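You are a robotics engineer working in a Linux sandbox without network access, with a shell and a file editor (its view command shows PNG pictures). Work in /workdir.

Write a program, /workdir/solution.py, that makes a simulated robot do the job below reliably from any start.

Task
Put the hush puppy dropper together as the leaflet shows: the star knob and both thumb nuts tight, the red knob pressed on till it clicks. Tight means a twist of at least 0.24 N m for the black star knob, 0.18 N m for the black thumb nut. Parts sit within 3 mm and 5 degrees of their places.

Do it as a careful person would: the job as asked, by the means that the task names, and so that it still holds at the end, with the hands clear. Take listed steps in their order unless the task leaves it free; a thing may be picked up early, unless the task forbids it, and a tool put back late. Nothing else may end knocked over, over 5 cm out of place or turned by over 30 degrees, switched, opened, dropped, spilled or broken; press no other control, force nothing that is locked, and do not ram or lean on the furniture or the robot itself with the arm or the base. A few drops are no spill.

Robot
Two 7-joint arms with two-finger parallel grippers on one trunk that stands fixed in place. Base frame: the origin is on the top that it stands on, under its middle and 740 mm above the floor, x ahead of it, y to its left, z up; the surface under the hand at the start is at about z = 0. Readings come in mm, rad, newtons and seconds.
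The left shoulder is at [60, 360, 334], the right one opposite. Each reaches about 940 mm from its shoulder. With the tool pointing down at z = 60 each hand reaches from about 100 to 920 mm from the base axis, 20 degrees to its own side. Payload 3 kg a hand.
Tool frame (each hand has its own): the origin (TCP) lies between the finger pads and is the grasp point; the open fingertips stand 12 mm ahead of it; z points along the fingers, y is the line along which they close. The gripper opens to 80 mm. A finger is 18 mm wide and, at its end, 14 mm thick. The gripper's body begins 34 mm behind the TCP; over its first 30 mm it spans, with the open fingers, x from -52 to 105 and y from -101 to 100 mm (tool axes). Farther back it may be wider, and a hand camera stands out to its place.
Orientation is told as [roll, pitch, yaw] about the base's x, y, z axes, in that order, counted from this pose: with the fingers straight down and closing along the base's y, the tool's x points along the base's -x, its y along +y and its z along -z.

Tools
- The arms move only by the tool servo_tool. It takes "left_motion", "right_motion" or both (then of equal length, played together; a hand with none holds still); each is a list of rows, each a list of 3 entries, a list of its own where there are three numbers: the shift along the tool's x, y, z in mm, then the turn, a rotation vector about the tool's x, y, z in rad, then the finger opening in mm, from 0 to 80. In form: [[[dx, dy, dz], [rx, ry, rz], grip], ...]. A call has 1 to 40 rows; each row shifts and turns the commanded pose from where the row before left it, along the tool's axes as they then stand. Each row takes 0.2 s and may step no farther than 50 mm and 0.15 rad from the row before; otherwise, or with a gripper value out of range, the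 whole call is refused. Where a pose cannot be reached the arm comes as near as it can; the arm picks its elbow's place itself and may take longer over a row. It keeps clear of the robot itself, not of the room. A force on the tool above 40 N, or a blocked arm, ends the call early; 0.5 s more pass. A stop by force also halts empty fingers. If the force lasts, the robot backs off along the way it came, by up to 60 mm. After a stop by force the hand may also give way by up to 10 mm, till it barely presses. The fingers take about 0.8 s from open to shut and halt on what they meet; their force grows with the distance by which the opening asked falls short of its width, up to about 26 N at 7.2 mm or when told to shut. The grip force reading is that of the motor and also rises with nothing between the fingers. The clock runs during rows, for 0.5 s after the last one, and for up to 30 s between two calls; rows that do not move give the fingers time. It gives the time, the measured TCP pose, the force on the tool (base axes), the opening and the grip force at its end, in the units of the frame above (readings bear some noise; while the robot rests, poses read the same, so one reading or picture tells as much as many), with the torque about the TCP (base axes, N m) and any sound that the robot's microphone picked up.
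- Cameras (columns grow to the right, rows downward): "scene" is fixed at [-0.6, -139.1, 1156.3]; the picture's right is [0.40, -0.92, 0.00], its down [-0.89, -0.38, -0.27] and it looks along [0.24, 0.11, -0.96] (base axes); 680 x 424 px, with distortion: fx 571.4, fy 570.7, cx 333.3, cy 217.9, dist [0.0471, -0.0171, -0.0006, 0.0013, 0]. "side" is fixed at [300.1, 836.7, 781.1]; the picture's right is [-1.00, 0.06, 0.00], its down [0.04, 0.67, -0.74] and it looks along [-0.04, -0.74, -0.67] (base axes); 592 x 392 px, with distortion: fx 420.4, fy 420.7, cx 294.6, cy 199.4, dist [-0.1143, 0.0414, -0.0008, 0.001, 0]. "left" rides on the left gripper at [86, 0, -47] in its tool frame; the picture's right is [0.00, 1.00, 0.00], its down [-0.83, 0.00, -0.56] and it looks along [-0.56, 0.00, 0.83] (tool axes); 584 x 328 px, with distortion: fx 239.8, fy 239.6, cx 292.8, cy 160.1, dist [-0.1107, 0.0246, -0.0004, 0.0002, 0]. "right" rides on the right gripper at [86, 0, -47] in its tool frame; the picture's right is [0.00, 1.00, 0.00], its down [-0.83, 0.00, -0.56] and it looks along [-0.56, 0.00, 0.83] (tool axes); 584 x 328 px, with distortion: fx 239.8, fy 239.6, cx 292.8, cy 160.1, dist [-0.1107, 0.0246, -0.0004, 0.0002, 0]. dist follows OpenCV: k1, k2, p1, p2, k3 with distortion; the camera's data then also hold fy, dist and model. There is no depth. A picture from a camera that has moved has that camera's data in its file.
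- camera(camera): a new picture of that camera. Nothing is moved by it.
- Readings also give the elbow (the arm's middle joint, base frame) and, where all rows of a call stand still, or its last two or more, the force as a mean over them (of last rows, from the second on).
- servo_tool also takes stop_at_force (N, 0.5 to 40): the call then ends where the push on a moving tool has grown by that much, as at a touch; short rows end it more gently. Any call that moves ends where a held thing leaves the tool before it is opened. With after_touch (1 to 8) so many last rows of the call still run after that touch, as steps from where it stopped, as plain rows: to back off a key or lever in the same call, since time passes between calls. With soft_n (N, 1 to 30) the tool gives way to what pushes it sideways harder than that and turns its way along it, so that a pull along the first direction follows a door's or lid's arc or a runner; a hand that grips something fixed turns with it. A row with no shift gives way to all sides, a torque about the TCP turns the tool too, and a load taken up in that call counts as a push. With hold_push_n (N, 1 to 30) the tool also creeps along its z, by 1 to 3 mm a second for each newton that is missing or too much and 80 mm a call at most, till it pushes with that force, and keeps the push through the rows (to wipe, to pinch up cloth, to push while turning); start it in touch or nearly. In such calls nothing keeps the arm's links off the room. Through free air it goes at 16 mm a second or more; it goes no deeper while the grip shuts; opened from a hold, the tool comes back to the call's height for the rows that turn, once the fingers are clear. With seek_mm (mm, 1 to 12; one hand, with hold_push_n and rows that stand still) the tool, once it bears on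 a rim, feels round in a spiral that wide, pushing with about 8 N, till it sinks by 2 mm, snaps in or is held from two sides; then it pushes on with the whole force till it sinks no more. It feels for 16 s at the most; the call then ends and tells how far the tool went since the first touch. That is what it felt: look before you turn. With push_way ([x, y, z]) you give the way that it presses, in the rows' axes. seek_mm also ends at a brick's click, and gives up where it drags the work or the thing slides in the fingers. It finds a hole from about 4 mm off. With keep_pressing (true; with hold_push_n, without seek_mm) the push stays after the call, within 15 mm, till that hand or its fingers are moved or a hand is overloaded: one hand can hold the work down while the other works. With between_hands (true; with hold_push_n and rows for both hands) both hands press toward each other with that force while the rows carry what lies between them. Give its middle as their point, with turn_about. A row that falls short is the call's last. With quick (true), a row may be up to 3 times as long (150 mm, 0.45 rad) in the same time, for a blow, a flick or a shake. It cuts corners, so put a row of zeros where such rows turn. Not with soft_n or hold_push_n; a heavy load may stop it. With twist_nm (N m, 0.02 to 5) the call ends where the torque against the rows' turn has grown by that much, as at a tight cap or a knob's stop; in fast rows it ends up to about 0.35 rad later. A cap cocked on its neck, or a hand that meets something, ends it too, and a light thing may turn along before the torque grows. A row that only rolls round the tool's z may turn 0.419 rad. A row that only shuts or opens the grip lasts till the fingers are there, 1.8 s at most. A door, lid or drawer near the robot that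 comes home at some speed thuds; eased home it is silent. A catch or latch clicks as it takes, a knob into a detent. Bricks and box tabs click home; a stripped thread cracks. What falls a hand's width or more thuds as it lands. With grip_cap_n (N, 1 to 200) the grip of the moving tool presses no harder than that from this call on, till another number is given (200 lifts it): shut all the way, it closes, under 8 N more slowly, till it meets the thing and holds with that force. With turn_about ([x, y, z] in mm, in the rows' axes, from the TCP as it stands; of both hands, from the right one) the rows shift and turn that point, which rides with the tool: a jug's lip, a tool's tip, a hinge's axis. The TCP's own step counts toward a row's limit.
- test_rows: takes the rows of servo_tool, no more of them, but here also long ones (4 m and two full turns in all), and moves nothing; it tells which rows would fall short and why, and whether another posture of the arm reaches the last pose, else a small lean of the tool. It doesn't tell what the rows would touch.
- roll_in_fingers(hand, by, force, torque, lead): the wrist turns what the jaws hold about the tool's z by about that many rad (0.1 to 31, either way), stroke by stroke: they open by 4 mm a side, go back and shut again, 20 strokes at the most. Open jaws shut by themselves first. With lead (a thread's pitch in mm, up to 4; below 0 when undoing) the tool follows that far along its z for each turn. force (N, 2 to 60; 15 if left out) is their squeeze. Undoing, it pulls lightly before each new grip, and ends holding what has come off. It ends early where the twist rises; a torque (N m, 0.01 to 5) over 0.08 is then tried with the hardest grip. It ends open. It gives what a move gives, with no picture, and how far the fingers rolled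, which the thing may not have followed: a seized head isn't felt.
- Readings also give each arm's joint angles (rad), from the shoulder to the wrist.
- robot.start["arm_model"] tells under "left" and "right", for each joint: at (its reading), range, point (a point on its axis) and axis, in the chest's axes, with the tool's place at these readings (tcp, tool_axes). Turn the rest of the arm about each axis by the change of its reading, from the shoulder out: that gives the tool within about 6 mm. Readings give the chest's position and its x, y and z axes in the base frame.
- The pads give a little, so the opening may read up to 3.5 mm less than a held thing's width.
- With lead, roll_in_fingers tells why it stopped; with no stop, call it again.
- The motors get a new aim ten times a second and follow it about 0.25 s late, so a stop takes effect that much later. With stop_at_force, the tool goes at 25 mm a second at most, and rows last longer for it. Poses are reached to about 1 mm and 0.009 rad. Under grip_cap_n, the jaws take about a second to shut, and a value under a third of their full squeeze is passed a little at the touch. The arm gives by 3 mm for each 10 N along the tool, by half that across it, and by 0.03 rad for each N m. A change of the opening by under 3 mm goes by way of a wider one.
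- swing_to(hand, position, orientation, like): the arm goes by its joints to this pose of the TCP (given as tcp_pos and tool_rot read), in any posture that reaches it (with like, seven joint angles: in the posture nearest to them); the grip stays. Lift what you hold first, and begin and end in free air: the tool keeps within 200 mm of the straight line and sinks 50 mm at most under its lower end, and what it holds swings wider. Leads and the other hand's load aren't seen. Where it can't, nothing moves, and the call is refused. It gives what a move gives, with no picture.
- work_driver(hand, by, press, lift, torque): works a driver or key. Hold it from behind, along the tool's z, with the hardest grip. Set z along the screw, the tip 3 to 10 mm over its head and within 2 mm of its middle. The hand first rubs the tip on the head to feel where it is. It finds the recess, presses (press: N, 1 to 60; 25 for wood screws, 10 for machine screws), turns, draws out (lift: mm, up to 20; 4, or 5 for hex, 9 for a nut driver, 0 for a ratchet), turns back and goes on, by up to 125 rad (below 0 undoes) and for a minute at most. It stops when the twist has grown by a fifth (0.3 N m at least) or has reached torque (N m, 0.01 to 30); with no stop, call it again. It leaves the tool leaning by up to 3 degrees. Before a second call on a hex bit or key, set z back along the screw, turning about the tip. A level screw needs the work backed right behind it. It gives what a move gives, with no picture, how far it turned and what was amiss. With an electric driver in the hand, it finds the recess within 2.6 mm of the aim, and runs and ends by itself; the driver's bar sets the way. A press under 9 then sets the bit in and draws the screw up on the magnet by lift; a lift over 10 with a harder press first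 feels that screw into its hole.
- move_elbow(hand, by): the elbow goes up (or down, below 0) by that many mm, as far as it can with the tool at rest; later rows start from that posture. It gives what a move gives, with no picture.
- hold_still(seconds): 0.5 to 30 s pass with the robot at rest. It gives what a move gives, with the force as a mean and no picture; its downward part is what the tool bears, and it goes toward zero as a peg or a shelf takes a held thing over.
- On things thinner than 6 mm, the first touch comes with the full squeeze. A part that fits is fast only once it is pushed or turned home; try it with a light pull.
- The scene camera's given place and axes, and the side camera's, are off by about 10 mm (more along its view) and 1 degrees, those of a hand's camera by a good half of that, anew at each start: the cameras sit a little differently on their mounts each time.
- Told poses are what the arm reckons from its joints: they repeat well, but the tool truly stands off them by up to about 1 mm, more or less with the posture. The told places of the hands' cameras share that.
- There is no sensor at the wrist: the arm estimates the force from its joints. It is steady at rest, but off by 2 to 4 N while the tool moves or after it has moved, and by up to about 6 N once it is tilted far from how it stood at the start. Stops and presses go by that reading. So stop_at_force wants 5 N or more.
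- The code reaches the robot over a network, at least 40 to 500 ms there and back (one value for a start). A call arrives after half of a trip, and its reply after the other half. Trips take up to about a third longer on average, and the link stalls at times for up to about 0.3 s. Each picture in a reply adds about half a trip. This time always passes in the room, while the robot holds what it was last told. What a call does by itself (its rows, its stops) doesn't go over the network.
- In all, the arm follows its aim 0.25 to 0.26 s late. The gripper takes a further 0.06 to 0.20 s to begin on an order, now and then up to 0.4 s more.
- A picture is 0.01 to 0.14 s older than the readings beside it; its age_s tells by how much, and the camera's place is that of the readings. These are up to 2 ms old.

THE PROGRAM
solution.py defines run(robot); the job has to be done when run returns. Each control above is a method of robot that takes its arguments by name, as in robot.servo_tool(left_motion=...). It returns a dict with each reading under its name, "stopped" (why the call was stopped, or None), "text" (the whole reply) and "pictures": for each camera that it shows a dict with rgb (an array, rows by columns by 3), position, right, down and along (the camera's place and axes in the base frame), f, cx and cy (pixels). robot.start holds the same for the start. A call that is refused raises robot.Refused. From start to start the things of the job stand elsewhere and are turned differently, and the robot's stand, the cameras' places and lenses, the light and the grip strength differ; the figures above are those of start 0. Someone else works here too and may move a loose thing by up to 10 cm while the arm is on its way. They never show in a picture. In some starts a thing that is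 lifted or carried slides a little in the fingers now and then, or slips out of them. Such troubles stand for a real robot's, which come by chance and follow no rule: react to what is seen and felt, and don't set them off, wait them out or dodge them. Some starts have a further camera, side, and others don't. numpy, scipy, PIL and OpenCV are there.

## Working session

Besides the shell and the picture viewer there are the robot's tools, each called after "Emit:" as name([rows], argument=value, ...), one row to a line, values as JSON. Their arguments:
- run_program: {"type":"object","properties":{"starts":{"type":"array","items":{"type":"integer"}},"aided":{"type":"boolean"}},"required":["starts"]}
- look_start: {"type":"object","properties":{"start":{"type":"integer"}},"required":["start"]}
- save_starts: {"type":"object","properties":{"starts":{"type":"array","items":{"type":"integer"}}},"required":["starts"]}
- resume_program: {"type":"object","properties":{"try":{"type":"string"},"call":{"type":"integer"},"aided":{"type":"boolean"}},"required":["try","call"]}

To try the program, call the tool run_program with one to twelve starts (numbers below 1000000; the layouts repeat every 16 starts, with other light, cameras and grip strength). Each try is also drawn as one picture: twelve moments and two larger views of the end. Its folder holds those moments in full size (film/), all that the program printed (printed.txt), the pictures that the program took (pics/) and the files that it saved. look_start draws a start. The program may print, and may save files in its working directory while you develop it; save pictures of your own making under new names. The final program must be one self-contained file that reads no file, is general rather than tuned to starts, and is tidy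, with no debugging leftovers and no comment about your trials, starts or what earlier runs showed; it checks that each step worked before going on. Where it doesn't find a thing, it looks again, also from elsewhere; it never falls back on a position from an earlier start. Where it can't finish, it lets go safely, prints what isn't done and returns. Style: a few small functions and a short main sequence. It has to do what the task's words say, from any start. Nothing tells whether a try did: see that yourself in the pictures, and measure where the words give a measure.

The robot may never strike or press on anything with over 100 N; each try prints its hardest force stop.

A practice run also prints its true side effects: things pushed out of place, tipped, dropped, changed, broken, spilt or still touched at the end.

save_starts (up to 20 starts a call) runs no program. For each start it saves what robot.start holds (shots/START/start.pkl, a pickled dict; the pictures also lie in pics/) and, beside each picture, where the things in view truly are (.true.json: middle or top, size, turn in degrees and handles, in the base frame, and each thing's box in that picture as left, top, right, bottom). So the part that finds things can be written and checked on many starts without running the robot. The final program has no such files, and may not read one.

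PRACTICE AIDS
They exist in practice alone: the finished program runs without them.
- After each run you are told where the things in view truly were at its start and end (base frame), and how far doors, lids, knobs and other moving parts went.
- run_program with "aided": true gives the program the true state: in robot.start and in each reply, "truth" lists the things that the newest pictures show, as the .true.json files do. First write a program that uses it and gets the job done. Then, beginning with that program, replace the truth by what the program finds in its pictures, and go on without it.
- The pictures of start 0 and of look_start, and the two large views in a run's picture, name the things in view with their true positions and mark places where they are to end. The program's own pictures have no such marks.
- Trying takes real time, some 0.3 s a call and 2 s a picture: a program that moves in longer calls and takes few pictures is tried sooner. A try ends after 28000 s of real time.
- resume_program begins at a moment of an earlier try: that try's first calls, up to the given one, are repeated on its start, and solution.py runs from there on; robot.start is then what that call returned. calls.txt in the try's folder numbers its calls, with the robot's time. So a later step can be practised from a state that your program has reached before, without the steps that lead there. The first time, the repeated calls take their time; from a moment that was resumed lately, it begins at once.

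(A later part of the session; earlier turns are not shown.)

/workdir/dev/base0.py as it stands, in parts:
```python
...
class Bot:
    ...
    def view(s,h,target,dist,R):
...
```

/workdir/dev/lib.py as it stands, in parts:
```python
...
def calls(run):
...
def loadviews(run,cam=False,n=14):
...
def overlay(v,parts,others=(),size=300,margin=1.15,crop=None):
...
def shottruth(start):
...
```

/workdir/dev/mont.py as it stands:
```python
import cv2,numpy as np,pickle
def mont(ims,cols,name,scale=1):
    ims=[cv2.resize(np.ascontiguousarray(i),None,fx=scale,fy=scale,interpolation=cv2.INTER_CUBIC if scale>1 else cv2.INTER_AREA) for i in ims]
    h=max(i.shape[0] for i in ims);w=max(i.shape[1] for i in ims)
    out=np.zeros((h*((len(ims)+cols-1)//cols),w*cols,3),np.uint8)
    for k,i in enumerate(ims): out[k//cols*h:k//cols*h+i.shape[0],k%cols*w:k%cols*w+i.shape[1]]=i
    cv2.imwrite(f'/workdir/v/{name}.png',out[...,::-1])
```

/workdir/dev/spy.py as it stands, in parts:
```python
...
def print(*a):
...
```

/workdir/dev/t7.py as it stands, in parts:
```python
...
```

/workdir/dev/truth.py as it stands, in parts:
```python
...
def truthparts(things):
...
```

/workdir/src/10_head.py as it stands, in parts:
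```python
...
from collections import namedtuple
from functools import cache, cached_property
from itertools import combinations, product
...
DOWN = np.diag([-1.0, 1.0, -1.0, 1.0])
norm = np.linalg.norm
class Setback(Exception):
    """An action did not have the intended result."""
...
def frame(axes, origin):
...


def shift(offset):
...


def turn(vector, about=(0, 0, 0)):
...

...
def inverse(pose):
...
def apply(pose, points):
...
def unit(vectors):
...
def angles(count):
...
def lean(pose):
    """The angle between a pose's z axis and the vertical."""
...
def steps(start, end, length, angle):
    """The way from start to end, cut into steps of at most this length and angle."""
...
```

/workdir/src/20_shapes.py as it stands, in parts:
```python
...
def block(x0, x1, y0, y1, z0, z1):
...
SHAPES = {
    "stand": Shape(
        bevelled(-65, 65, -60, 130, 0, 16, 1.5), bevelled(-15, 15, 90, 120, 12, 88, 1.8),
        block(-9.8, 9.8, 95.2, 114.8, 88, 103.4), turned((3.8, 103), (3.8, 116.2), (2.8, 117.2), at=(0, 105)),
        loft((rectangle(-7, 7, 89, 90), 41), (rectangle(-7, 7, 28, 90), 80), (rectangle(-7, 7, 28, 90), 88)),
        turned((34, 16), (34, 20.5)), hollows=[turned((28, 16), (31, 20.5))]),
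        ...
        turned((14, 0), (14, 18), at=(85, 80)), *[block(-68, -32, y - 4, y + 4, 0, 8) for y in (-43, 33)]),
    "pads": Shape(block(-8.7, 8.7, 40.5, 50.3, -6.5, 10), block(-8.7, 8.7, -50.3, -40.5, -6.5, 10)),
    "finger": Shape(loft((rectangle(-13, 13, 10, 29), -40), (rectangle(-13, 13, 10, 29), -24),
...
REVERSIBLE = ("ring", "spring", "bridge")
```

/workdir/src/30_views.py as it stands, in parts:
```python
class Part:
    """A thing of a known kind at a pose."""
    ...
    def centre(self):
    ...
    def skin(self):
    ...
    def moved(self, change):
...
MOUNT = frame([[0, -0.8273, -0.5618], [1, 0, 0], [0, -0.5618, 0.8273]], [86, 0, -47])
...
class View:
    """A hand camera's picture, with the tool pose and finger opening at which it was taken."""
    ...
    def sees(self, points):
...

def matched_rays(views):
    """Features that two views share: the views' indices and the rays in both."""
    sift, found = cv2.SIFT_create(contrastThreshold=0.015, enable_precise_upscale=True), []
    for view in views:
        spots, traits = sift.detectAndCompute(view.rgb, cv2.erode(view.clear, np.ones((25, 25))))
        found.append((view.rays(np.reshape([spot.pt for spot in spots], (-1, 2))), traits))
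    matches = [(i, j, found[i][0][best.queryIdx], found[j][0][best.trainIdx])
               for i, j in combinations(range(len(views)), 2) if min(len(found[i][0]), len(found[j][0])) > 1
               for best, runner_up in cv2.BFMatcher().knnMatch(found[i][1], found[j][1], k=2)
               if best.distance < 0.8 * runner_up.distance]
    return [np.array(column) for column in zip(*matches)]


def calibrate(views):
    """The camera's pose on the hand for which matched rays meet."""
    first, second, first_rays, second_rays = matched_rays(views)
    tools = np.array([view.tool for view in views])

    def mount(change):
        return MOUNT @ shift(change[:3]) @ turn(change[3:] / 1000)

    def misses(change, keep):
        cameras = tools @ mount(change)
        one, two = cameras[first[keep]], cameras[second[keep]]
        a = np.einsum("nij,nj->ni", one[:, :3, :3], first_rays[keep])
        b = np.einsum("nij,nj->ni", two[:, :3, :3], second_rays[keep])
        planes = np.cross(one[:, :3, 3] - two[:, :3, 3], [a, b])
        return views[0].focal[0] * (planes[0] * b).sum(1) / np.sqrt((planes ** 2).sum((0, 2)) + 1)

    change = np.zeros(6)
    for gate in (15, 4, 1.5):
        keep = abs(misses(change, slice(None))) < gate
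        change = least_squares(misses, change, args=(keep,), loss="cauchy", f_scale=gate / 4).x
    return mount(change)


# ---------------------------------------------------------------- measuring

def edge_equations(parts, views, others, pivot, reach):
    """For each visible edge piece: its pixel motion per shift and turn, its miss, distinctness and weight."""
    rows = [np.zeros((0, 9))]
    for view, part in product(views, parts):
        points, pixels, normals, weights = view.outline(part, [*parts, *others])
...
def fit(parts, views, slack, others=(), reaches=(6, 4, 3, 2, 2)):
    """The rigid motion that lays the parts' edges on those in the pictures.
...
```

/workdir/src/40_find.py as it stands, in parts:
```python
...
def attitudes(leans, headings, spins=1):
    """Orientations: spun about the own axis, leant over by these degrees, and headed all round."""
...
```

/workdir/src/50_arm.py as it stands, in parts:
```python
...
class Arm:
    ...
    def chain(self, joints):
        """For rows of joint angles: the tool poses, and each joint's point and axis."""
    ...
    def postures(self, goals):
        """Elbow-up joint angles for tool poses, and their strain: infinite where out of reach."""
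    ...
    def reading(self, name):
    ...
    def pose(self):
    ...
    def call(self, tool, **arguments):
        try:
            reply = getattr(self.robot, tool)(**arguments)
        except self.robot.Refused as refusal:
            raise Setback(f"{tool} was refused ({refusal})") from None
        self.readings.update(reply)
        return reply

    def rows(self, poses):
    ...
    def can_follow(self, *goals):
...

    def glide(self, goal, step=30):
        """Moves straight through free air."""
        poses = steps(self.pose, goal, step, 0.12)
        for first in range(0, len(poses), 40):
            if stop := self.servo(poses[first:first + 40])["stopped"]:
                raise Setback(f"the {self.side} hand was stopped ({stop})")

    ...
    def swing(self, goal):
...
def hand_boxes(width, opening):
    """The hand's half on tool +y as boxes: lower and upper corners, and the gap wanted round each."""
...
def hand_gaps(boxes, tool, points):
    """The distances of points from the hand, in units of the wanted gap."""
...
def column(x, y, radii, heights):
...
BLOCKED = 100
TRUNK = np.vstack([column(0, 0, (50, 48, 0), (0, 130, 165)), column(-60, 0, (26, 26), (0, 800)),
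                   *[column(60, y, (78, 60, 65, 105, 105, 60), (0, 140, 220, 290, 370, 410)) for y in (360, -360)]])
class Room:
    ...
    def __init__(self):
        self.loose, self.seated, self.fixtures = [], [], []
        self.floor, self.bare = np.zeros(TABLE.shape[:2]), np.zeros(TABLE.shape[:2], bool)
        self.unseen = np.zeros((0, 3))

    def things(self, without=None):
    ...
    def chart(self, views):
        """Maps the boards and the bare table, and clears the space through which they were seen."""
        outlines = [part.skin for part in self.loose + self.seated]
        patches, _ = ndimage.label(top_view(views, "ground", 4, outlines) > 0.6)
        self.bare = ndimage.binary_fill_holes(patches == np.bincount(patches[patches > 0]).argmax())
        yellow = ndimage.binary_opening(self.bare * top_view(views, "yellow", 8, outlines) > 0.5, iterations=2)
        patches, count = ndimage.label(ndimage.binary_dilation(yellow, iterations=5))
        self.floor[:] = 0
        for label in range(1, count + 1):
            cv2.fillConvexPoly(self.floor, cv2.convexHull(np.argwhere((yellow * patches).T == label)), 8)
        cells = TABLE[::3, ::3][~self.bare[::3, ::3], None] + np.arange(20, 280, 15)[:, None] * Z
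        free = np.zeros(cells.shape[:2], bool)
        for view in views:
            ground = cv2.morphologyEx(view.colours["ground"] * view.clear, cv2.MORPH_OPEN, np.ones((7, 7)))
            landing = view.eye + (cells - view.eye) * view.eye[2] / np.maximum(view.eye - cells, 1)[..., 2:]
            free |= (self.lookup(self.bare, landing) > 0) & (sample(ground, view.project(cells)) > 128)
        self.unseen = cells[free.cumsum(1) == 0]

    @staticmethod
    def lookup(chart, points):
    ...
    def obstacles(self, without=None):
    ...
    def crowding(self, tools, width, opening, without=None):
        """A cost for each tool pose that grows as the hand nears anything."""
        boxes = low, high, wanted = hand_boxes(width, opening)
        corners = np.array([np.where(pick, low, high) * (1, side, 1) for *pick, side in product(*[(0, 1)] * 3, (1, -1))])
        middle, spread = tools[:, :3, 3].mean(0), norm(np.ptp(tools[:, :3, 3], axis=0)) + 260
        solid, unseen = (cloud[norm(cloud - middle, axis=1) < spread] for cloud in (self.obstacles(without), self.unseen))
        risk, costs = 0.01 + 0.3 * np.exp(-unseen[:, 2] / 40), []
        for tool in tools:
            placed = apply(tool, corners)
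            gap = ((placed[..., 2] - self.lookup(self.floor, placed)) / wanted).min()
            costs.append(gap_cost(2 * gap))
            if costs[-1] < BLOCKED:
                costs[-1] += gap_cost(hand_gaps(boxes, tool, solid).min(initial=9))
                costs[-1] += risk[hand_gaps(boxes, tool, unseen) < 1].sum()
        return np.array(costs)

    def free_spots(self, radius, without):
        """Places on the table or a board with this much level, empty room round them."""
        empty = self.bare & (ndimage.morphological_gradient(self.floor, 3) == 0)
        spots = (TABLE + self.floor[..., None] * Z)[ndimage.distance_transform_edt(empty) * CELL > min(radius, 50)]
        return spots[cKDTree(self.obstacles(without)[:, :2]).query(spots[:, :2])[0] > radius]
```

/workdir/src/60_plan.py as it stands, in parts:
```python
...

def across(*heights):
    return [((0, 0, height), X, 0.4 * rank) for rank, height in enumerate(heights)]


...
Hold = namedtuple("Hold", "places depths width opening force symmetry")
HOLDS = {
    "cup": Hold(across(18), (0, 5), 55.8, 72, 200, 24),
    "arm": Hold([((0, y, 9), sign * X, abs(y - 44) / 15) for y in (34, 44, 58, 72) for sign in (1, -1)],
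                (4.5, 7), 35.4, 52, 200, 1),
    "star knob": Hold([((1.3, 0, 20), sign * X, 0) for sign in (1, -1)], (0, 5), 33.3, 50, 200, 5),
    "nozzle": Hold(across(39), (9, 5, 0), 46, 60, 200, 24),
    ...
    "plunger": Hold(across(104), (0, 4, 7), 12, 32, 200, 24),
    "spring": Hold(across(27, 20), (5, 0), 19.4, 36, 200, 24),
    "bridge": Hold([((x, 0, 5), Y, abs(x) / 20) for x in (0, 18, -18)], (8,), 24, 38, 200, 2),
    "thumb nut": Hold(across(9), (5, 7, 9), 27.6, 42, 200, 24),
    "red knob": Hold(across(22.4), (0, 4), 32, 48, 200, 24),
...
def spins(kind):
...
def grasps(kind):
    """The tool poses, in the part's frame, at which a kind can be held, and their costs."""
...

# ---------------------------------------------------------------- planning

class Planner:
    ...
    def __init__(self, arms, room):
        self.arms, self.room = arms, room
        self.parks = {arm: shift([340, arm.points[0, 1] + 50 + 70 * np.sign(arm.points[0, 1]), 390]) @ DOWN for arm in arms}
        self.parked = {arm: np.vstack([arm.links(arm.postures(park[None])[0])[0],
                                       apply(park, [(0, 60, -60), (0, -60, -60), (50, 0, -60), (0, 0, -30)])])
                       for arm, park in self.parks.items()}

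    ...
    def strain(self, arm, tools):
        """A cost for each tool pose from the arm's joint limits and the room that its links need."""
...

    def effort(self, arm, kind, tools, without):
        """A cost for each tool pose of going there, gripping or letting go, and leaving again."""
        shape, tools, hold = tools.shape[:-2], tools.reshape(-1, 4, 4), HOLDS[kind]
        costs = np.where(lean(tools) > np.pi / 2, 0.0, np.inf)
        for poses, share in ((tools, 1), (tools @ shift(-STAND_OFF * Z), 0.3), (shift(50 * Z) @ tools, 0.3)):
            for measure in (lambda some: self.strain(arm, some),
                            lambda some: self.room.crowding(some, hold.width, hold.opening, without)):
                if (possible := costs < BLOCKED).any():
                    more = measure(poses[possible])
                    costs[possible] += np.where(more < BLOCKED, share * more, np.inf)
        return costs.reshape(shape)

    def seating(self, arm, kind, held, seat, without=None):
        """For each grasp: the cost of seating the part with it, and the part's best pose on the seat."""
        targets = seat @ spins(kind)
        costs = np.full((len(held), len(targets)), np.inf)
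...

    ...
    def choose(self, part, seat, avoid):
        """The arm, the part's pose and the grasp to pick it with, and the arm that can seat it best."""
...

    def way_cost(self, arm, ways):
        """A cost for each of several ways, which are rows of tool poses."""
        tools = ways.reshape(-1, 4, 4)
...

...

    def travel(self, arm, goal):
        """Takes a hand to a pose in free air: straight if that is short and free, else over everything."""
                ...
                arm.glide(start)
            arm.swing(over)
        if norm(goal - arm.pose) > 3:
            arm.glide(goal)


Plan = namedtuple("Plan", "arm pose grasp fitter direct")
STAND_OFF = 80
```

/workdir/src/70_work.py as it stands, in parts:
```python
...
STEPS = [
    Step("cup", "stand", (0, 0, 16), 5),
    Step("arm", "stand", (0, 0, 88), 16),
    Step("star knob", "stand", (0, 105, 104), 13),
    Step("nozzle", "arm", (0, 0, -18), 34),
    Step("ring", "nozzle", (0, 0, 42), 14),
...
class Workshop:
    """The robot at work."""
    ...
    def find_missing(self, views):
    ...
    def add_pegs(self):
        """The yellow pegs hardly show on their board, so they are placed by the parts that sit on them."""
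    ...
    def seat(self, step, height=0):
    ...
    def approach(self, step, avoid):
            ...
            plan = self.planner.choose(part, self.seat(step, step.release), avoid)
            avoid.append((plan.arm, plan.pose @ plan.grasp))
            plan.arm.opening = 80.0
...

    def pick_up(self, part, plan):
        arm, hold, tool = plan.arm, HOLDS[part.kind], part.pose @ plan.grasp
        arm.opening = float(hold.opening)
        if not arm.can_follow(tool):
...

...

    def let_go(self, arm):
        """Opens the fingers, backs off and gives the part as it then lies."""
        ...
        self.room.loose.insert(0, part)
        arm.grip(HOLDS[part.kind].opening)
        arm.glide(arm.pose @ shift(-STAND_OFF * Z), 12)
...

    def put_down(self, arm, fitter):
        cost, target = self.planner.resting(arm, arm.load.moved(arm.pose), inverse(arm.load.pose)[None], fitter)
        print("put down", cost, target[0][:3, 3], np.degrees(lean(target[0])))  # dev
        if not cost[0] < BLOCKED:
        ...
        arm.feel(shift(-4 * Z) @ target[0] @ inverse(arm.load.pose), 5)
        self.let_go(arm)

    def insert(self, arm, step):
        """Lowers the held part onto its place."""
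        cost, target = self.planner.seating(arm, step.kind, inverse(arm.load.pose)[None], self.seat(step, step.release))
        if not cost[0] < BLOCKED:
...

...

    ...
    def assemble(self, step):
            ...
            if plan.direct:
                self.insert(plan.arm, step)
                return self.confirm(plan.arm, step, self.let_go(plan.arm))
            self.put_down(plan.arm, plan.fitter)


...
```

```bash
cd /workdir && python3 - <<'E'
s=open('src/20_shapes.py').read()
s=s.replace("block(-8.7, 8.7, 40.5, 50.3, -6.5, 10), block(-8.7, 8.7, -50.3, -40.5, -6.5, 10)","block(-7.9, 8.7, 39.7, 49.3, -5, 9.9), block(-7.9, 8.7, -49.3, -39.7, -5, 9.9)")
open('src/20_shapes.py','w').write(s)
s=open('src/30_views.py').read()
a=s.index('def matched_rays'); b=s.index('# ---------------------------------------------------------------- measuring'); c=s.index('def calibrate')
mr=s[a:c]
s=s[:a]+s[b:]+'\n'+mr+'''def calibrate(views):
    """The camera's pose on the hand for which matched rays meet and the open pads are in their places."""
    first, second, first_rays, second_rays = matched_rays(views)
    tools = np.array([view.tool for view in views])

    def misses(mount, keep=slice(None)):
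        one, two = tools[first[keep]] @ mount, tools[second[keep]] @ mount
        a = np.einsum("nij,nj->ni", one[:, :3, :3], first_rays[keep])
        b = np.einsum("nij,nj->ni", two[:, :3, :3], second_rays[keep])
        planes = np.cross(one[:, :3, 3] - two[:, :3, 3], [a, b])
        return views[0].focal[0] * (planes[0] * b).sum(1) / np.sqrt((planes ** 2).sum((0, 2)) + 1)

    def improved(mount, gate, may_shift):
        def changed(change):
            return shift(may_shift * change[:3]) @ turn(change[3:] / 1000) @ mount

        keep = abs(misses(mount)) < gate
        return changed(least_squares(lambda change: misses(changed(change), keep), np.zeros(6),
                                     loss="cauchy", f_scale=gate / 4).x)

    mount = MOUNT
    for gate in (15, 4, 1.5):
        mount = improved(mount, gate, True)
    in_hand = [View(view.picture, np.eye(4), None, mount) for view in views]
    offset = fit([Part("pads", np.eye(4))], in_hand, (9, 9, 9, 1e-4, 1e-4, 1e-4), reaches=(12, 8, 5, 3, 2))
    print("pads", offset[:3, 3], len(first))  # dev
    return improved(improved(inverse(offset) @ mount, 4, False), 1.5, False)

'''
open('src/30_views.py','w').write(s)
E
rm runs/007*/mount0.pkl; python3 dev/t7.py > /tmp/a; grep pads /tmp/a | tr '\n' ' ' | sed 's/pads//g;s/  */ /g'; grep -v pads /tmp/a | head -12 | sed 's/  */ /g'
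```

```text
 [-0.37 0.26 0.09] 2093 [-0.6 1.3 -0.41] 881 [-0.13 0.84 0.22] 1508 [ 0.59 0.21 -0.07] 1270 [ 0.07 0.51 -0.33] 2219 [-0.15 0.32 -0.21] 1404 [-0.16 0.32 -0.62] 2181 [-0.27 -0.08 0.06] 1085 [ 0.43 0.72 -0.52] 1761 [3.11 1.17 0.86] 871 [-0.25 0.44 -0.34] 1763 [-0.83 0.96 -0.25] 942 [ 0.02 -0.21 -0.12] 2100 [1.22 0.56 1.75] 1172 [ 0.26 0.48 -0.92] 1901 [ 0.32 0.35 -1.58] 1374 [0.07 0.27 0.13] 2202 [-0.16 0.38 -0.75] 1238 [-0.15 0.03 0.7 ] 1454 [3.99 1.77 1.87] 944 [-0.52 0.57 0.35] 1229 [-0.53 0.89 0.51] 1448 [-0.26 0.36 -0.35] 1723 [-0.48 1.19 1.4 ] 853 0 13 l [-0.2 -0.5 -0.6] [0.3 0.6 0.9] [ 88.9 0.4 -46.5] r [-0. 0.2 -0.3] [0.4 0.2 0.8] [ 84.8 6.1 -49.1]
1 13 l [0.8 0.2 0. ] [0.4 0.5 0.8] [ 84.2 -0.9 -38.8] r [-0.2 -0.3 0. ] [0.3 0.2 0.6] [ 88.5 0.4 -54. ]
3 13 l [-0.2 0. -0. ] [0.3 0.3 0.6] [ 80.6 1.3 -46.8] r [ 0. -0.2 0.1] [0.4 0.5 0.7] [ 85.8 4.6 -59.6]
4 13 l [-0.2 0.1 -0.3] [0.3 0.2 0.5] [ 83.2 5.2 -50.3] r [0.4 0.6 0. ] [0.2 0.3 0.9] [ 88.5 0.8 -50.1]
5 13 l [-0.3 -0.2 -0.4] [0.7 0.3 0.6] [ 81.9 -3.7 -38. ] r [0.5 0.1 0. ] [0.5 0.4 0.8] [ 84.6 -0.3 -42.5]
7 13 l [-0.8 -0.2 0.2] [0.5 0.4 0.6] [ 78. 6.6 -46.2] r [ 0. 0.2 -0.1] [0.2 0.2 0.6] [ 77.3 -6.1 -36.6]
8 13 l [-0.3 -0.3 -0.6] [0.4 0.4 0.8] [ 81.5 -2.3 -37.8] r [-0.3 0.2 -0.1] [0.4 0.4 0.6] [ 87.7 -0.1 -49. ]
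9 13 l [ 0.2 0.1 -0.4] [0.6 0.3 0.8] [ 87.7 -1.4 -42.4] r [ 0.1 0.3 -0.2] [0.2 0.3 1.4] [ 84.7 5.1 -41.2]
11 13 l [-0.3 0.2 -0.4] [0.5 0.5 1. ] [ 87.1 -1.8 -42.7] r [ 0. 0.3 -0.7] [0.4 0.3 0.9] [ 82.2 -2.8 -47.9]
12 13 l [-1. 0.1 -0.1] [0.4 0.5 1.1] [ 79.8 -1.2 -40.7] r [-0.3 0. -0.2] [0.5 0.3 0.8] [ 80.3 -2.6 -44.4]
13 13 l [ 0.3 -0.5 0.1] [0.2 0.3 1. ] [ 88.2 4.8 -51.4] r [ 0.2 0.2 -0. ] [0.4 0.4 0.6] [ 90.3 -0.6 -49.3]
15 13 l [ 0.2 -0.4 -0.6] [0.3 0.6 0.6] [ 85.4 -6.4 -45.6] r [-0.5 -0.1 0.1] [0.6 0.4 0.9] [ 82.4 1.6 -38.6]
```

```bash
cd /workdir && python3 - <<'E'
import re
s=open('src/60_plan.py').read()
for a,b in (("55.8, 72","55.8, 68"),("35.4, 52","35.6, 48"),("33.3, 50","33.3, 44"),("46, 60","46, 57"),("47, 60","47, 58"),("19.4, 36","19.4, 31"),("27.6, 42","27.6, 38"),("32, 48","32, 43")): s=s.replace(a,b)
open('src/60_plan.py','w').write(s)
E
cat > dev/plan.py <<'E'
# offline planning test on a run's survey
exec(open('/workdir/dev/lib.py').read())
class R: pass
import builtins
def shop(run):
    global print
    r=R(); r.start=calls(run)[0][2]; w=Workshop(r); fn=f'/workdir/runs/{run}/room.pkl'
    if not os.path.exists(fn):
        print=lambda *a:None
        V=loadviews(run,n=8)[:15]; w.find_missing(V)
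        for p in truthparts(shottruth(int(run.split('start')[1]))):
            if p.kind=='hopper' and not any(q.kind=='hopper' and norm(q.centre-p.centre)<40 for q in w.room.loose):
                builtins.print('hopper missed'); w.room.loose=[q for q in w.room.loose if q.kind!='hopper']+[Part('hopper',p.pose@turn(-X*np.radians(p.tilt),51.5*Z))]
        w.add_pegs(); w.room.chart(V); print=builtins.print
        pickle.dump({k:[(p.kind,p.pose) for p in v] if isinstance(v,list) else v for k,v in vars(w.room).items()},open(fn,'wb'))
    for k,v in pickle.load(open(fn,'rb')).items(): setattr(w.room,k,[Part(*p) for p in v] if isinstance(v,list) else v)
    return w
if __name__=='__main__' and 'NOMAIN' not in globals():
  for run in sys.argv[1:]:
    w=shop(run); T=time.time()
    print=lambda *a: float(a[3].split()[1])>5 and builtins.print(run[9:],*a[1:],part.centre.round(),round(np.degrees(lean(part.pose))))
    for step in STEPS:
        part=next((p for p in w.room.loose if p.kind==step.kind),None)
        if part:
            try: w.planner.choose(part,w.seat(step,step.release),[])
            except Setback as e: pass
            w.room.loose.remove(part)
        else: builtins.print(run,'no',step.kind)
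        w.room.seated.append(Part(step.kind,w.seat(step)))
E
export OMP_NUM_THREADS=1 OPENBLAS_NUM_THREADS=1; python3 dev/plan.py 007_start{0,1,3,4,5,7} > /tmp/a & python3 dev/plan.py 007_start{8,9,11,12,13,15} > /tmp/b; wait; cat /tmp/a /tmp/b | sed 's/  */ /g'
```

```text
0 arm left total inf pick inf seat inf fitter right 0.1 tilt 180 [ 0. 34. 4.5] [171. 223. 16.] 0
hopper missed
1 hopper left total 30.4 pick 28.2 seat 2.3 fitter right 0.0 tilt 15 [40.32 30.43 72.83] [283. 619. 43.] 62
3 arm left total 7.4 pick 1.7 seat 5.7 fitter right 0.1 tilt 30 [ 0. 75.5 15.06] [299. 374. 17.] 0
3 thumb nut left total 5.5 pick 1.6 seat inf fitter right 0.2 tilt 15 [ 0. 2.33 17.69] [103. 4. 8.] 0
4 spring left total 22.4 pick 11.7 seat inf fitter right 1.3 tilt 90 [ 0. 5. 27.] [ 461. -190. 8.] 84
4 thumb nut left total inf pick inf seat inf fitter right 0.2 tilt 180 [0. 0. 4.] [318. 101. 10.] 31
5 arm left total inf pick inf seat inf fitter right 0.1 tilt 180 [ 0. 34. 4.5] [333. 273. 16.] 0
hopper missed
hopper missed
9 hopper left total 5.5 pick 3.7 seat 1.8 fitter right 0.0 tilt 0 [41.08 29.37 73. ] [283. 621. 44.] 62
12 thumb nut right total 8.5 pick 4.0 seat inf fitter right 0.2 tilt 30 [ 0. -4.5 16.79] [ 445. -458. 7.] 0
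13 star knob left total inf pick inf seat inf fitter right 0.1 tilt 180 [ 1.3 0. 20. ] [280. 66. 16.] 78
15 nozzle left total 12.0 pick 1.4 seat inf fitter left 0.3 tilt 75 [ 0. 8.69 41.33] [ 226. -458. 27.] 127
```

```bash
cd /workdir && cat > dev/t14.py <<'E'
NOMAIN=1
exec(open('/workdir/dev/plan.py').read())
ims=[]
for s,c in ((0,(171,223,16)),(4,(461,-190,8)),(4,(318,101,10)),(5,(333,273,16)),(13,(280,66,16)),(15,(226,-458,27))):
    V=loadviews(f'007_start{s}'); c=np.array(c,float)
    V=sorted([v for v in V if v.sees(c+np.array([[0,0,0],[50,0,0],[-50,0,0]])).all()],key=lambda v:norm((v.eye-c)[:2]))
    for v in V[:2]: ims.append(overlay(v,[],size=380,margin=4,crop=[Part('cup',shift(c))]))
mont(ims,4,'a')
E
python3 dev/t14.py
```

```text
(no output)
```

View /workdir/v/a.png

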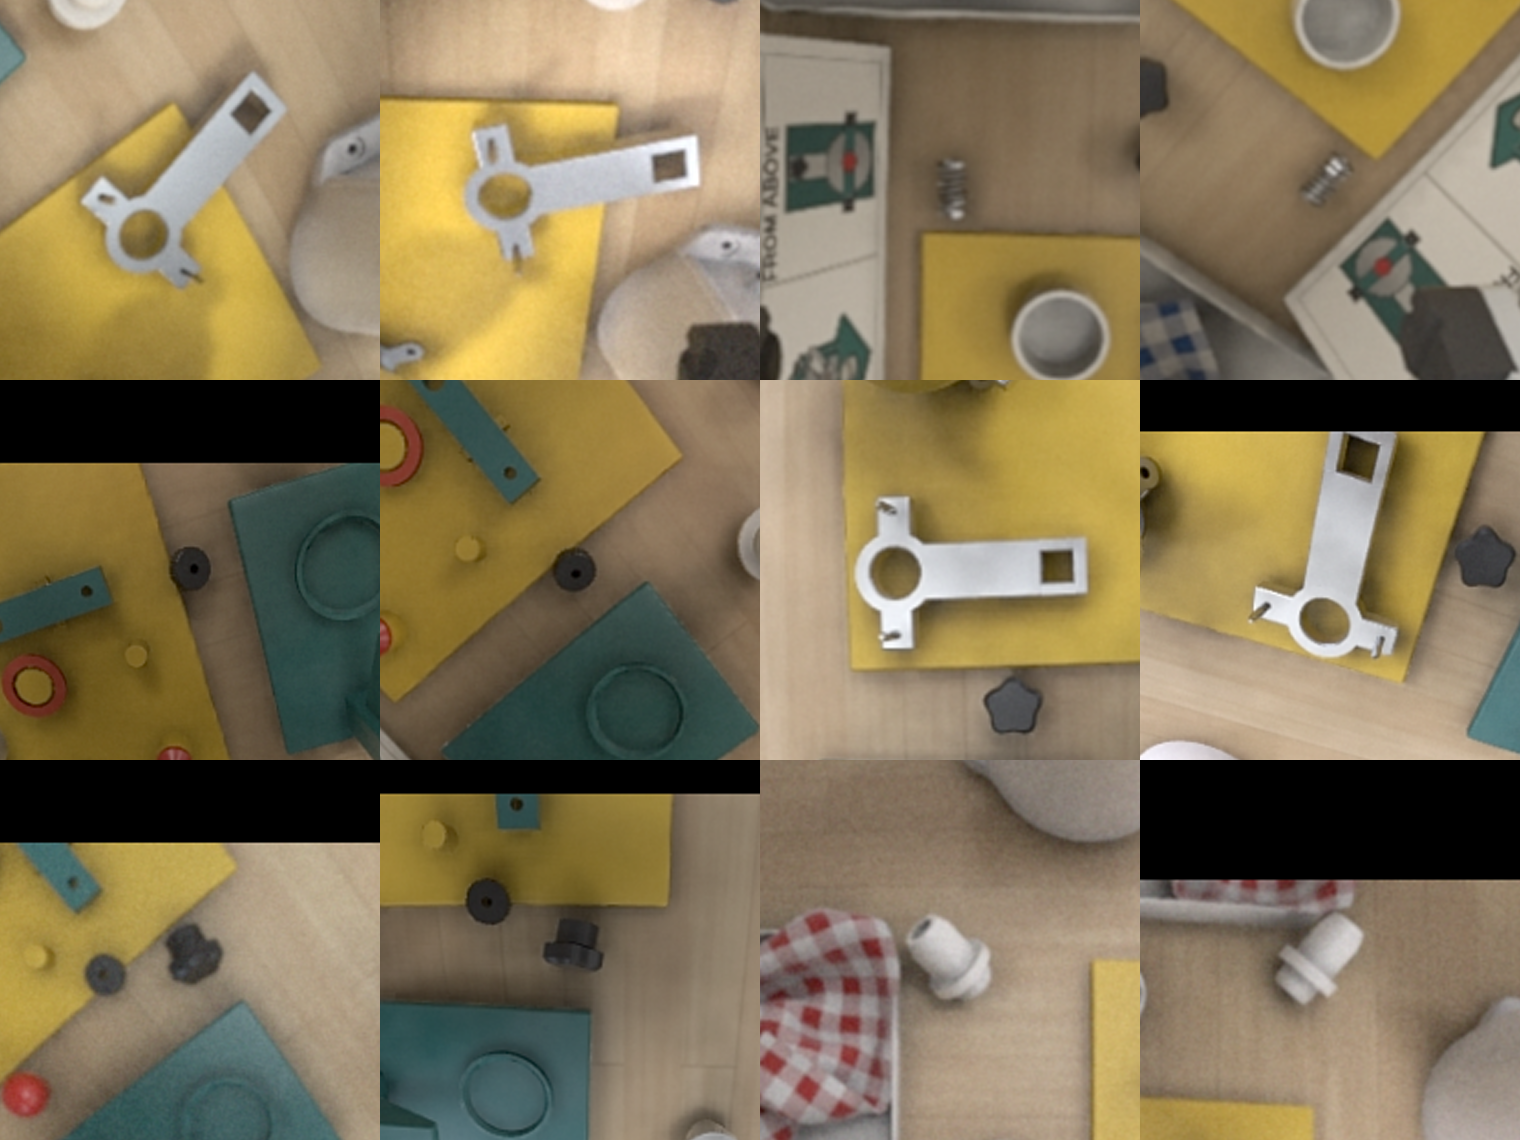

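```bash
cd /workdir && cat > dev/why.py <<'E'
NOMAIN=1
exec(open('/workdir/dev/plan.py').read())
from collections import Counter
def why(w,part,arm):
    held,base=grasps(part.kind); hold=HOLDS[part.kind]; tools=((part.pose@spins(part.kind))@held[:,None]).reshape(-1,4,4)
    tools=tools[lean(tools)>np.pi-.85]; C=Counter(); boxes=low,high,wanted=hand_boxes(hold.width,hold.opening)
    corners=np.array([np.where(pick, low, high) * (1, side, 1) for *pick, side in product(*[(0, 1)] * 3, (1, -1))])
    S=[(n,P,arm.postures(P)[1],w.planner.strain(arm,P)) for n,P in(('at',tools),('back',tools@shift(-STAND_OFF*Z)),('up',shift(50*Z)@tools))]
    for i in range(len(tools)):
        r=[]
        for n,P,ik,st in S:
            if not ik[i]<BLOCKED: r.append('ik')
            elif st[i]>BLOCKED: r.append('links')
            pl=apply(P[i],corners); g=((pl[...,2]-w.room.lookup(w.room.floor,pl))/wanted).min(0)
            if 2*g.min()<.15: r.append(f'floor{g.argmin()}')
            for name,pts in [('trunk',TRUNK)]+[(p.kind,p.skin) for p in w.room.things(part)]:
                if hand_gaps(boxes,P[i],pts).min()<.15: r.append(name)
        C[tuple(sorted(set(r)))]+=1
    print(part.kind,arm.side,sorted(C.items(),key=lambda c:(len(c[0]),-c[1]))[:5])
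if __name__=='__main__':
  for a in sys.argv[1:]:
    run,n=a.split(':'); w=shop(run)
    for i,step in enumerate(STEPS):
        part=next(p for p in w.room.loose if p.kind==step.kind)
        if i==int(n):
            for arm in w.arms: why(w,part,arm)
            break
        w.room.loose.remove(part); w.room.seated.append(Part(step.kind,w.seat(step)))
E
python3 dev/why.py 007_start0:1 007_start5:1 007_start4:10 007_start13:2; python3 tab.py 5 2 6 10 14 | grep -A5 -E "arm|hopper"
```

```text
arm left [(('ik', 'trunk'), 49), (('floor4', 'ik', 'trunk'), 3), (('floor0', 'ik', 'trunk'), 1)]
arm right [(('trunk',), 49), (('floor0', 'trunk'), 1), (('floor4', 'ik', 'trunk'), 3)]
arm left [(('hopper',), 20), (('hopper', 'ik'), 25), (('floor0', 'hopper'), 4), (('floor4', 'hopper'), 3), (('floor0', 'hopper', 'ik'), 1)]
arm right [(('hopper',), 45), (('floor0', 'hopper'), 5), (('floor4', 'hopper'), 3)]
thumb nut left [(('floor0',), 3), (('floor4', 'ik'), 9), (('floor4', 'pegs'), 6), (('floor0', 'ik'), 3), (('floor0', 'hopper'), 2)]
thumb nut right [(('floor0',), 3), (('floor4', 'pegs'), 14), (('floor4', 'ik'), 9), (('floor0', 'stand'), 9), (('floor0', 'ik'), 3)]
star knob left [(('floor0',), 9), (('floor4',), 3), (('floor0', 'ik'), 5), (('arm', 'links'), 2), (('arm', 'floor0'), 1)]
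star knob right [(('floor0',), 8), (('floor0', 'ik'), 5), (('arm', 'floor0'), 3), (('floor4', 'ik'), 3), (('floor0', 'thumb nut'), 1)]
hopper arm
   5 [342, 274, 30] [100, 150, 44] -89 0 [8, 52] 
   2 [350, 353, 30] [100, 150, 44] 77 0 [8, 52] 
   6 [421, 345, 30] [100, 150, 44] 89 0 [8, 52] 
   10 [125, 196, 22] [100, 150, 44] 118 0 [0, 44] 
   14 [309, 375, 30] [100, 150, 44] -90 0 [8, 52] 
--
batter hopper
   5 [319, 428, 60] [164, 104, 103] 142 0 [8, 111] 
   2 [380, 556, 60] [164, 104, 103] -27 0 [8, 111] 
   6 [421, 506, 60] [164, 104, 103] -43 0 [8, 111] 
   10 [346, 438, 60] [164, 104, 103] 52 0 [8, 111] 
   14 [397, 558, 60] [164, 104, 103] 14 0 [8, 111] 
```

```bash
cd /workdir && python3 - <<'E'
s=open('src/60_plan.py').read()
a=s.index('def across'); b=s.index('# ---------------------------------------------------------------- planning')
s=s[:a]+'''class Hold:
    """A way of gripping a kind of part.

    places lists (point, closing direction, cost) in the part's frame, depths how far the TCP may stay
    behind such a point. The fingers come with the opening and close to the width with at most the force.
    """

    def __init__(self, kind, places, depths, width, opening, force=200):
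        self.kind, self.places, self.depths = kind, places, depths
        self.width, self.opening, self.force = width, float(opening), force

    @cached_property
    def grasps(self):
        """The tool poses in the part's frame, and their costs."""
        boxes, found = hand_boxes(self.width + 6, self.opening), []
        for (point, closing, cost), tilt, depth in product(self.places, angles(24) - np.pi, self.depths):
            along = X if abs(closing[2]) > 0.5 else -Z
            pose = frame(np.column_stack([np.cross(closing, along), closing, along]), point)
            pose = pose @ turn(tilt * Y) @ shift(-depth * Z)
            if hand_gaps(boxes, pose, SHAPES[self.kind].skin).min() > 0.1 and (along[2] or abs(tilt) < 0.1):
                found.append((pose, cost + 2 * abs(tilt) + 0.15 * abs(depth - self.depths[0])))
        return [np.array(column) for column in zip(*found)]


def across(*heights):
    return [((0, 0, height), X, 0.4 * rank) for rank, height in enumerate(heights)]


def both_ways(places):
    return [(point, sign * closing, cost) for point, closing, cost in places for sign in (1, -1)]


def radial(radius, height, middle, turns):
    ways = [apply(turn((middle + angle) * Z), X) for angle in turns]
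    return both_ways([(radius * way + height * Z, way, abs(angle)) for way, angle in zip(ways, turns)])


HOLDS = [
    Hold("cup", across(18), (0, 5), 55.6, 68),
    Hold("arm", both_ways([((0, y, 9), X, abs(y - 44) / 15) for y in (34, 44, 58, 72)]), (4.5, 7), 35.8, 48),
    Hold("arm", both_ways([((x, 0, 9), Y, 4) for x in (-39, 39)]), (4.5, 7), 19.6, 30),
    Hold("star knob", radial(1.3, 20, 0, [0]), (0, 5, 9), 33.3, 44),
    Hold("star knob", both_ways([((0, 0, 20), apply(turn(a * Z), X), 3) for a in (-0.21, 0.21)]), (0, 5, 9), 33.3, 44),
    Hold("nozzle", across(39), (9, 5, 0), 46, 57),
    Hold("ring", across(2.5), (8,), 47, 58, 5),
    Hold("hopper", radial(50.5, 68, np.pi / 2, (0, 0.35, -0.35, 0.7, -0.7, 0.95, -0.95)), (0, 5), 3, 22),
    Hold("plunger", across(104), (0, 4, 7), 12, 32),
    Hold("spring", across(27, 20), (5, 0), 19.4, 31),
    Hold("spring", [((0, 0, 16.2), Z, 3)], (4, 7, 10), 32.5, 43, 4),
    Hold("bridge", [((x, 0, 5), Y, abs(x) / 20) for x in (0, 18, -18)], (8,), 24, 38),
    Hold("thumb nut", across(9), (5, 7, 9, 11), 27.6, 38),
    Hold("red knob", across(22.4), (0, 4), 32, 43),
]
SYMMETRY = {"arm": 1, "hopper": 2, "bridge": 2, "star knob": 5}
UPRIGHT_ONLY = ("star knob", "thumb nut", "red knob")
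STAND_OFF = 80
Plan = namedtuple("Plan", "cost arm hold pose grasp direct")


def spins(kind):
    """The turns about its own axis that leave a part as it was."""
    return turn(np.outer(angles(SYMMETRY.get(kind, 24)), Z))


'''+s[b:]
s=s[:s.index('\n\nPlan = namedtuple("Plan", "arm pose')]+'\n'
s=s.replace('''    def effort(self, arm, kind, tools, without):''','''    def effort(self, arm, hold, tools, without):''').replace("shape, tools, hold = tools.shape[:-2], tools.reshape(-1, 4, 4), HOLDS[kind]","shape, tools = tools.shape[:-2], tools.reshape(-1, 4, 4)")
a=s.index('    def seating'); b=s.index('    def way_cost')
s=s[:a]+'''    def seating(self, arm, hold, grasps, seat, without=None):
        """For each grasp: the cost of seating the part with it, and the part's best pose on the seat."""
        targets = seat @ spins(hold.kind)
        costs = np.full((len(grasps), len(targets)), np.inf)
        usable = (lean(grasps) > (np.pi - 0.15 if hold.kind in UPRIGHT_ONLY else 1.8))
        costs[usable] = self.effort(arm, hold, targets @ grasps[usable, None], without)
        return costs.min(1), targets[costs.argmin(1)]

    def fitter(self, part, seat):
        """The least cost of seating a part that lies handy, and the arm that has it."""
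        hold = next(hold for hold in HOLDS if hold.kind == part.kind)
        grasps, costs = (column[hold.grasps[1] < 1.9] for column in hold.grasps)
        return min(((min(20, *self.seating(arm, hold, grasps, seat, part)[0] + costs), arm) for arm in self.arms),
                   key=lambda option: option[0])

    def resting(self, arm, hold, grasps, part, fitter):
        """For each grasp: the cost of putting the part down for the fitting arm, and its best pose there."""
        spots, targets, prices = self.room.free_spots(part.shape.radius + 22, part), [np.eye(4)], [np.inf]
        distances = [norm((spots - place)[:, :2], axis=1) for place in (arm.points[0], fitter.points[0], part.centre)]
        awkward = ((distances[0] - 470) / 300) ** 4 + ((distances[1] - 470) / 160) ** 4 + 2 * (distances[2] < 60)
        awkward += 3 * np.exp(-(self.room.distance_to_tall(spots, part) / 90) ** 2)
        leans = [] if part.kind == "plunger" else [0]
        if lean(part.pose) > 1.2:
            leans += [lean(part.pose), max(lean(part.pose) - 1.9, 0.3)]
        for _ in range(min(4, len(spots))):
            spot, price = spots[awkward.argmin()], awkward.min()
            awkward[norm(spots - spot, axis=1) < 70] += 10
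            for attitude in attitudes(np.degrees(leans), 12):
                resting = Part(part.kind, attitude)
                targets.append(shift(spot - (*resting.centre[:2], resting.skin[:, 2].min() - 0.5)) @ attitude)
                prices.append(price + 4 * np.sqrt(lean(attitude)))
        costs = self.effort(arm, hold, np.array(targets) @ grasps[:, None], part) + prices
        return costs.min(1), np.array(targets)[costs.argmin(1)]

    def picks(self, arm, hold, grasps, part, avoid):
        """For each grasp: the cost of picking the part up with it, and the part's pose that goes with it."""
        poses = part.pose @ spins(part.kind)
        if part.kind in REVERSIBLE:
            poses = np.concatenate([poses, poses @ turn(np.pi * X, part.shape.centre)])
        tools = poses @ grasps[:, None]
        costs = self.effort(arm, hold, tools, part) + 0.5 * (np.pi - lean(tools)) ** 2
        for failed in avoid:
            change = inverse(failed.pose @ failed.grasp) @ tools
            costs += 4 * (failed.arm is arm) * (norm(change[..., :3, 3], axis=-1) < 20) * (change.trace(0, 2, 3) > 3.8)
        return costs.min(1), poses[costs.argmin(1)]

    def choose(self, part, seat, avoid):
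        """The best plan for picking a part up: to seat it directly or else to put it down handier first."""
        least, fitter = self.fitter(part, seat)
        holds, plans = [hold for hold in HOLDS if hold.kind == part.kind], []
        for hold, limit in [(holds[0], 1.9), *product(holds, [np.inf])]:
            grasps, costs = (column[hold.grasps[1] < limit] for column in hold.grasps)
            for arm in self.arms:
                picks, poses = self.picks(arm, hold, grasps, part, avoid)
                direct, staged = np.full((2, len(grasps)), np.inf)
                able = picks < BLOCKED
                direct[able] = (picks + costs)[able] + self.seating(arm, hold, grasps[able], seat, part)[0]
                if limit == np.inf and picks.min() + least + 3 < min([BLOCKED, *direct] + [plan.cost for plan in plans]):
                    few = np.argsort(picks + costs / 2)[:min(12, able.sum())]
                    staged[few] = (picks + costs / 2)[few] + self.resting(arm, hold, grasps[few], part, fitter)[0] + least + 3
                best = np.minimum(direct, staged).argmin()
                plans.append(Plan(min(direct[best], staged[best]), arm, hold, poses[best], grasps[best], direct[best] < staged[best]))
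            if min(plan.cost for plan in plans) < least + 3:
                break
        plan = min(plans, key=lambda option: option.cost)
        print("choose", part.kind, plan.arm.side, "total %.1f" % plan.cost, "direct" if plan.direct else "STAGED", "fitter", fitter.side, "%.1f" % least, "tilt %.0f world %.0f" % (np.degrees(np.pi - lean(plan.grasp)), np.degrees(np.pi - lean(plan.pose @ plan.grasp))), plan.grasp[:3, 3].round())  # dev
        if not plan.cost < BLOCKED:
            raise Setback(f"no hand can get at the {part.kind}")
        return plan

'''+s[b:]
s=s.replace('''        self.parks = {arm: shift([340, arm.points[0, 1] + 50 + 70 * np.sign(arm.points[0, 1]), 390]) @ DOWN for arm in arms}
''','''        self.parks = {arm: PARKS[arm.side] for arm in arms}
''').replace('''STAND_OFF = 80
''','''STAND_OFF = 80
PARKS = {"left": shift((290, 660, 390)) @ turn(0.9 * Z) @ DOWN, "right": shift((340, -385, 440)) @ DOWN}
''')
s=s.replace('''            arm.swing(over)
''','''            self.cruise(arm, over)
''').replace('''    def travel(self''','''    def cruise(self, arm, goal):
        """Swings the arm to a pose high up; where that is refused, the tool takes the way in rows."""
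        try:
            arm.swing(goal)
        except arm.robot.Refused:
            ends = arm.reading("joint angles"), arm.postures(goal[None])[0][0]
            way = [*arm.chain(np.linspace(*ends, 6)[1:-1])[0], goal]
            if not arm.can_follow(*way):
                raise Setback(f"the {arm.side} arm finds no way") from None
            arm.glide(*way)

    def travel(self''')
open('src/60_plan.py','w').write(s)

s=open('src/50_arm.py').read()
s=s.replace('''        try:
            reply = getattr(self.robot, tool)(**arguments)
        except self.robot.Refused as refusal:
            raise Setback(f"{tool} was refused ({refusal})") from None
''','''        reply = getattr(self.robot, tool)(**arguments)
''')
s=s.replace('''    def glide(self, goal, step=30):
        """Moves straight through free air."""
        poses = steps(self.pose, goal, step, 0.12)
''','''    def glide(self, *goals, step=35):
        """Moves through free air, straight from goal to goal."""
        poses = np.concatenate([steps(start, end, step, 0.12) for start, end in zip((self.pose, *goals), goals)])
''')
s=s.replace("        self.unseen = np.zeros((0, 3))\n","        self.unseen, self.risk = np.zeros((0, 3)), np.zeros(0)\n")
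s=s.replace('''        self.unseen = cells[free.cumsum(1) == 0]
''','''        self.unseen, marks = cells[free.cumsum(1) == 0], landmarks(views)
        marks = marks[self.lookup(self.bare, marks) == 0]
        beneath = (marks[:, None] - np.arange(10, 280, 15)[:, None] * Z).reshape(-1, 3)
        self.risk = 0.004 + 0.3 * np.exp(-self.unseen[:, 2] / 30) + 3 * (cKDTree(beneath).query(self.unseen)[0] < 18)
''')
s=s.replace('''        solid, unseen = (cloud[norm(cloud - middle, axis=1) < spread] for cloud in (self.obstacles(without), self.unseen))
        risk, costs = 0.01 + 0.3 * np.exp(-unseen[:, 2] / 40), []
''','''        solid, near = self.obstacles(without), norm(self.unseen - middle, axis=1) < spread
        solid, unseen, risk, costs = solid[norm(solid - middle, axis=1) < spread], self.unseen[near], self.risk[near], []
''')
s=s.replace('''    def free_spots(self''','''    def distance_to_tall(self, spots, without):
        cloud = np.vstack([self.obstacles(without), self.unseen])
        return cKDTree(cloud[cloud[:, 2] > 45, :2]).query(spots[:, :2])[0]

    def free_spots(self''')
open('src/50_arm.py','w').write(s)

s=open('src/30_views.py').read()
s=s.replace('''def calibrate(views):''','''def landmarks(views):
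    """Points on patterned surfaces, where matched rays meet in clusters."""
    first, second, *rays = matched_rays(views)
    poses = np.array([view.pose for view in views])
    a, b = (unit(np.einsum("nij,nj->ni", poses[index, :3, :3], ray)) for index, ray in zip((first, second), rays))
    base, normal = poses[second, :3, 3] - poses[first, :3, 3], np.cross(a, b)
    points = poses[first, :3, 3] + a * ((np.cross(base, b) * normal).sum(1) / ((normal ** 2).sum(1) + 1e-9))[:, None]
    points = points[(abs((base * unit(normal)).sum(1)) < 2) & (norm(normal, axis=1) > 0.15)]
    return points[cKDTree(points).query(points, 4)[0][:, -1] < 15]


def calibrate(views):''')
open('src/30_views.py','w').write(s)

s=open('src/70_work.py').read()
s=s.replace("avoid.append((plan.arm, plan.pose @ plan.grasp))","avoid.append(plan)")
s=s.replace("plan.arm, HOLDS[part.kind], part.pose","plan.arm, plan.hold, part.pose").replace("float(hold.opening)","hold.opening")
import re
s=re.sub(r"(arm\.glide\(.*), (\d+)\)\n",r"\1, step=\2)\n",s)
s=s.replace('''    def let_go(self, arm):''','''    def let_go(self, arm, hold):''').replace("HOLDS[part.kind].opening","hold.opening")
s=s.replace('''    def put_down(self, arm, fitter):
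        cost, target = self.planner.resting(arm, arm.load.moved(arm.pose), inverse(arm.load.pose)[None], fitter)
''','''    def put_down(self, arm, hold, step):
        part = arm.load.moved(arm.pose)
        _, fitter = self.planner.fitter(part, self.seat(step, step.release))
        cost, target = self.planner.resting(arm, hold, inverse(arm.load.pose)[None], part, fitter)
''').replace("        self.let_go(arm)\n","        self.let_go(arm, hold)\n")
s=s.replace("def insert(self, arm, step)","def insert(self, arm, hold, step)").replace("seating(arm, step.kind,","seating(arm, hold,")
s=s.replace("self.insert(plan.arm, step)","self.insert(plan.arm, plan.hold, step)").replace("self.let_go(plan.arm))","self.let_go(plan.arm, plan.hold))").replace("self.put_down(plan.arm, plan.fitter)","self.put_down(plan.arm, plan.hold, step)")
open('src/70_work.py','w').write(s)
s=open('src/10_head.py').read().replace("import cache, cached_property","import cached_property"); open('src/10_head.py','w').write(s)
s=open('dev/why.py').read().replace("held,base=grasps(part.kind); hold=HOLDS[part.kind];","hold=next(h for h in HOLDS if h.kind==part.kind); held,base=hold.grasps;"); open('dev/why.py','w').write(s)
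E
rm runs/007*/room.pkl; export OMP_NUM_THREADS=1 OPENBLAS_NUM_THREADS=1; time (python3 dev/plan.py 007_start{0,1,3,4,5,7} > /tmp/a & python3 dev/plan.py 007_start{8,9,11,12,13,15} > /tmp/b; wait); cat /tmp/a /tmp/b | sed 's/  */ /g'
```

```text
0 arm right total 6.0 direct fitter right 0.1 tilt 0 world 0 [-39. 0. 14.] [171. 223. 16.] 0
hopper missed
1 hopper left total 14.4 direct fitter right 0.0 tilt 30 world 40 [-41. 29. 68.] [283. 619. 43.] 62
3 arm right total 6.3 direct fitter right 0.1 tilt 0 world 0 [39. 0. 16.] [299. 374. 17.] 0
3 thumb nut left total 5.3 STAGED fitter right 0.2 tilt 15 world 15 [ 0. 3. 20.] [103. 4. 8.] 0
4 spring right total 85.9 STAGED fitter right 1.3 tilt 90 world 6 [ 0. 5. 20.] [ 461. -190. 8.] 84
4 thumb nut left total inf STAGED fitter right 0.2 tilt 45 world 15 [ 0. 4. 13.] [318. 101. 10.] 31
5 arm right total 5.6 direct fitter right 0.1 tilt 0 world 0 [39. 0. 14.] [333. 273. 16.] 0
hopper missed
hopper missed
12 thumb nut right total 6.7 STAGED fitter right 0.2 tilt 30 world 30 [ 0. -5. 19.] [ 445. -458. 7.] 0
13 star knob right total 11.6 STAGED fitter right 0.1 tilt 90 world 20 [ 1. 9. 20.] [280. 66. 16.] 78
15 nozzle left total 11.9 STAGED fitter left 0.3 tilt 75 world 52 [ 0. 9. 41.] [ 226. -458. 27.] 127
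real	2m49.230s
user	5m30.336s
sys	0m1.728s
```

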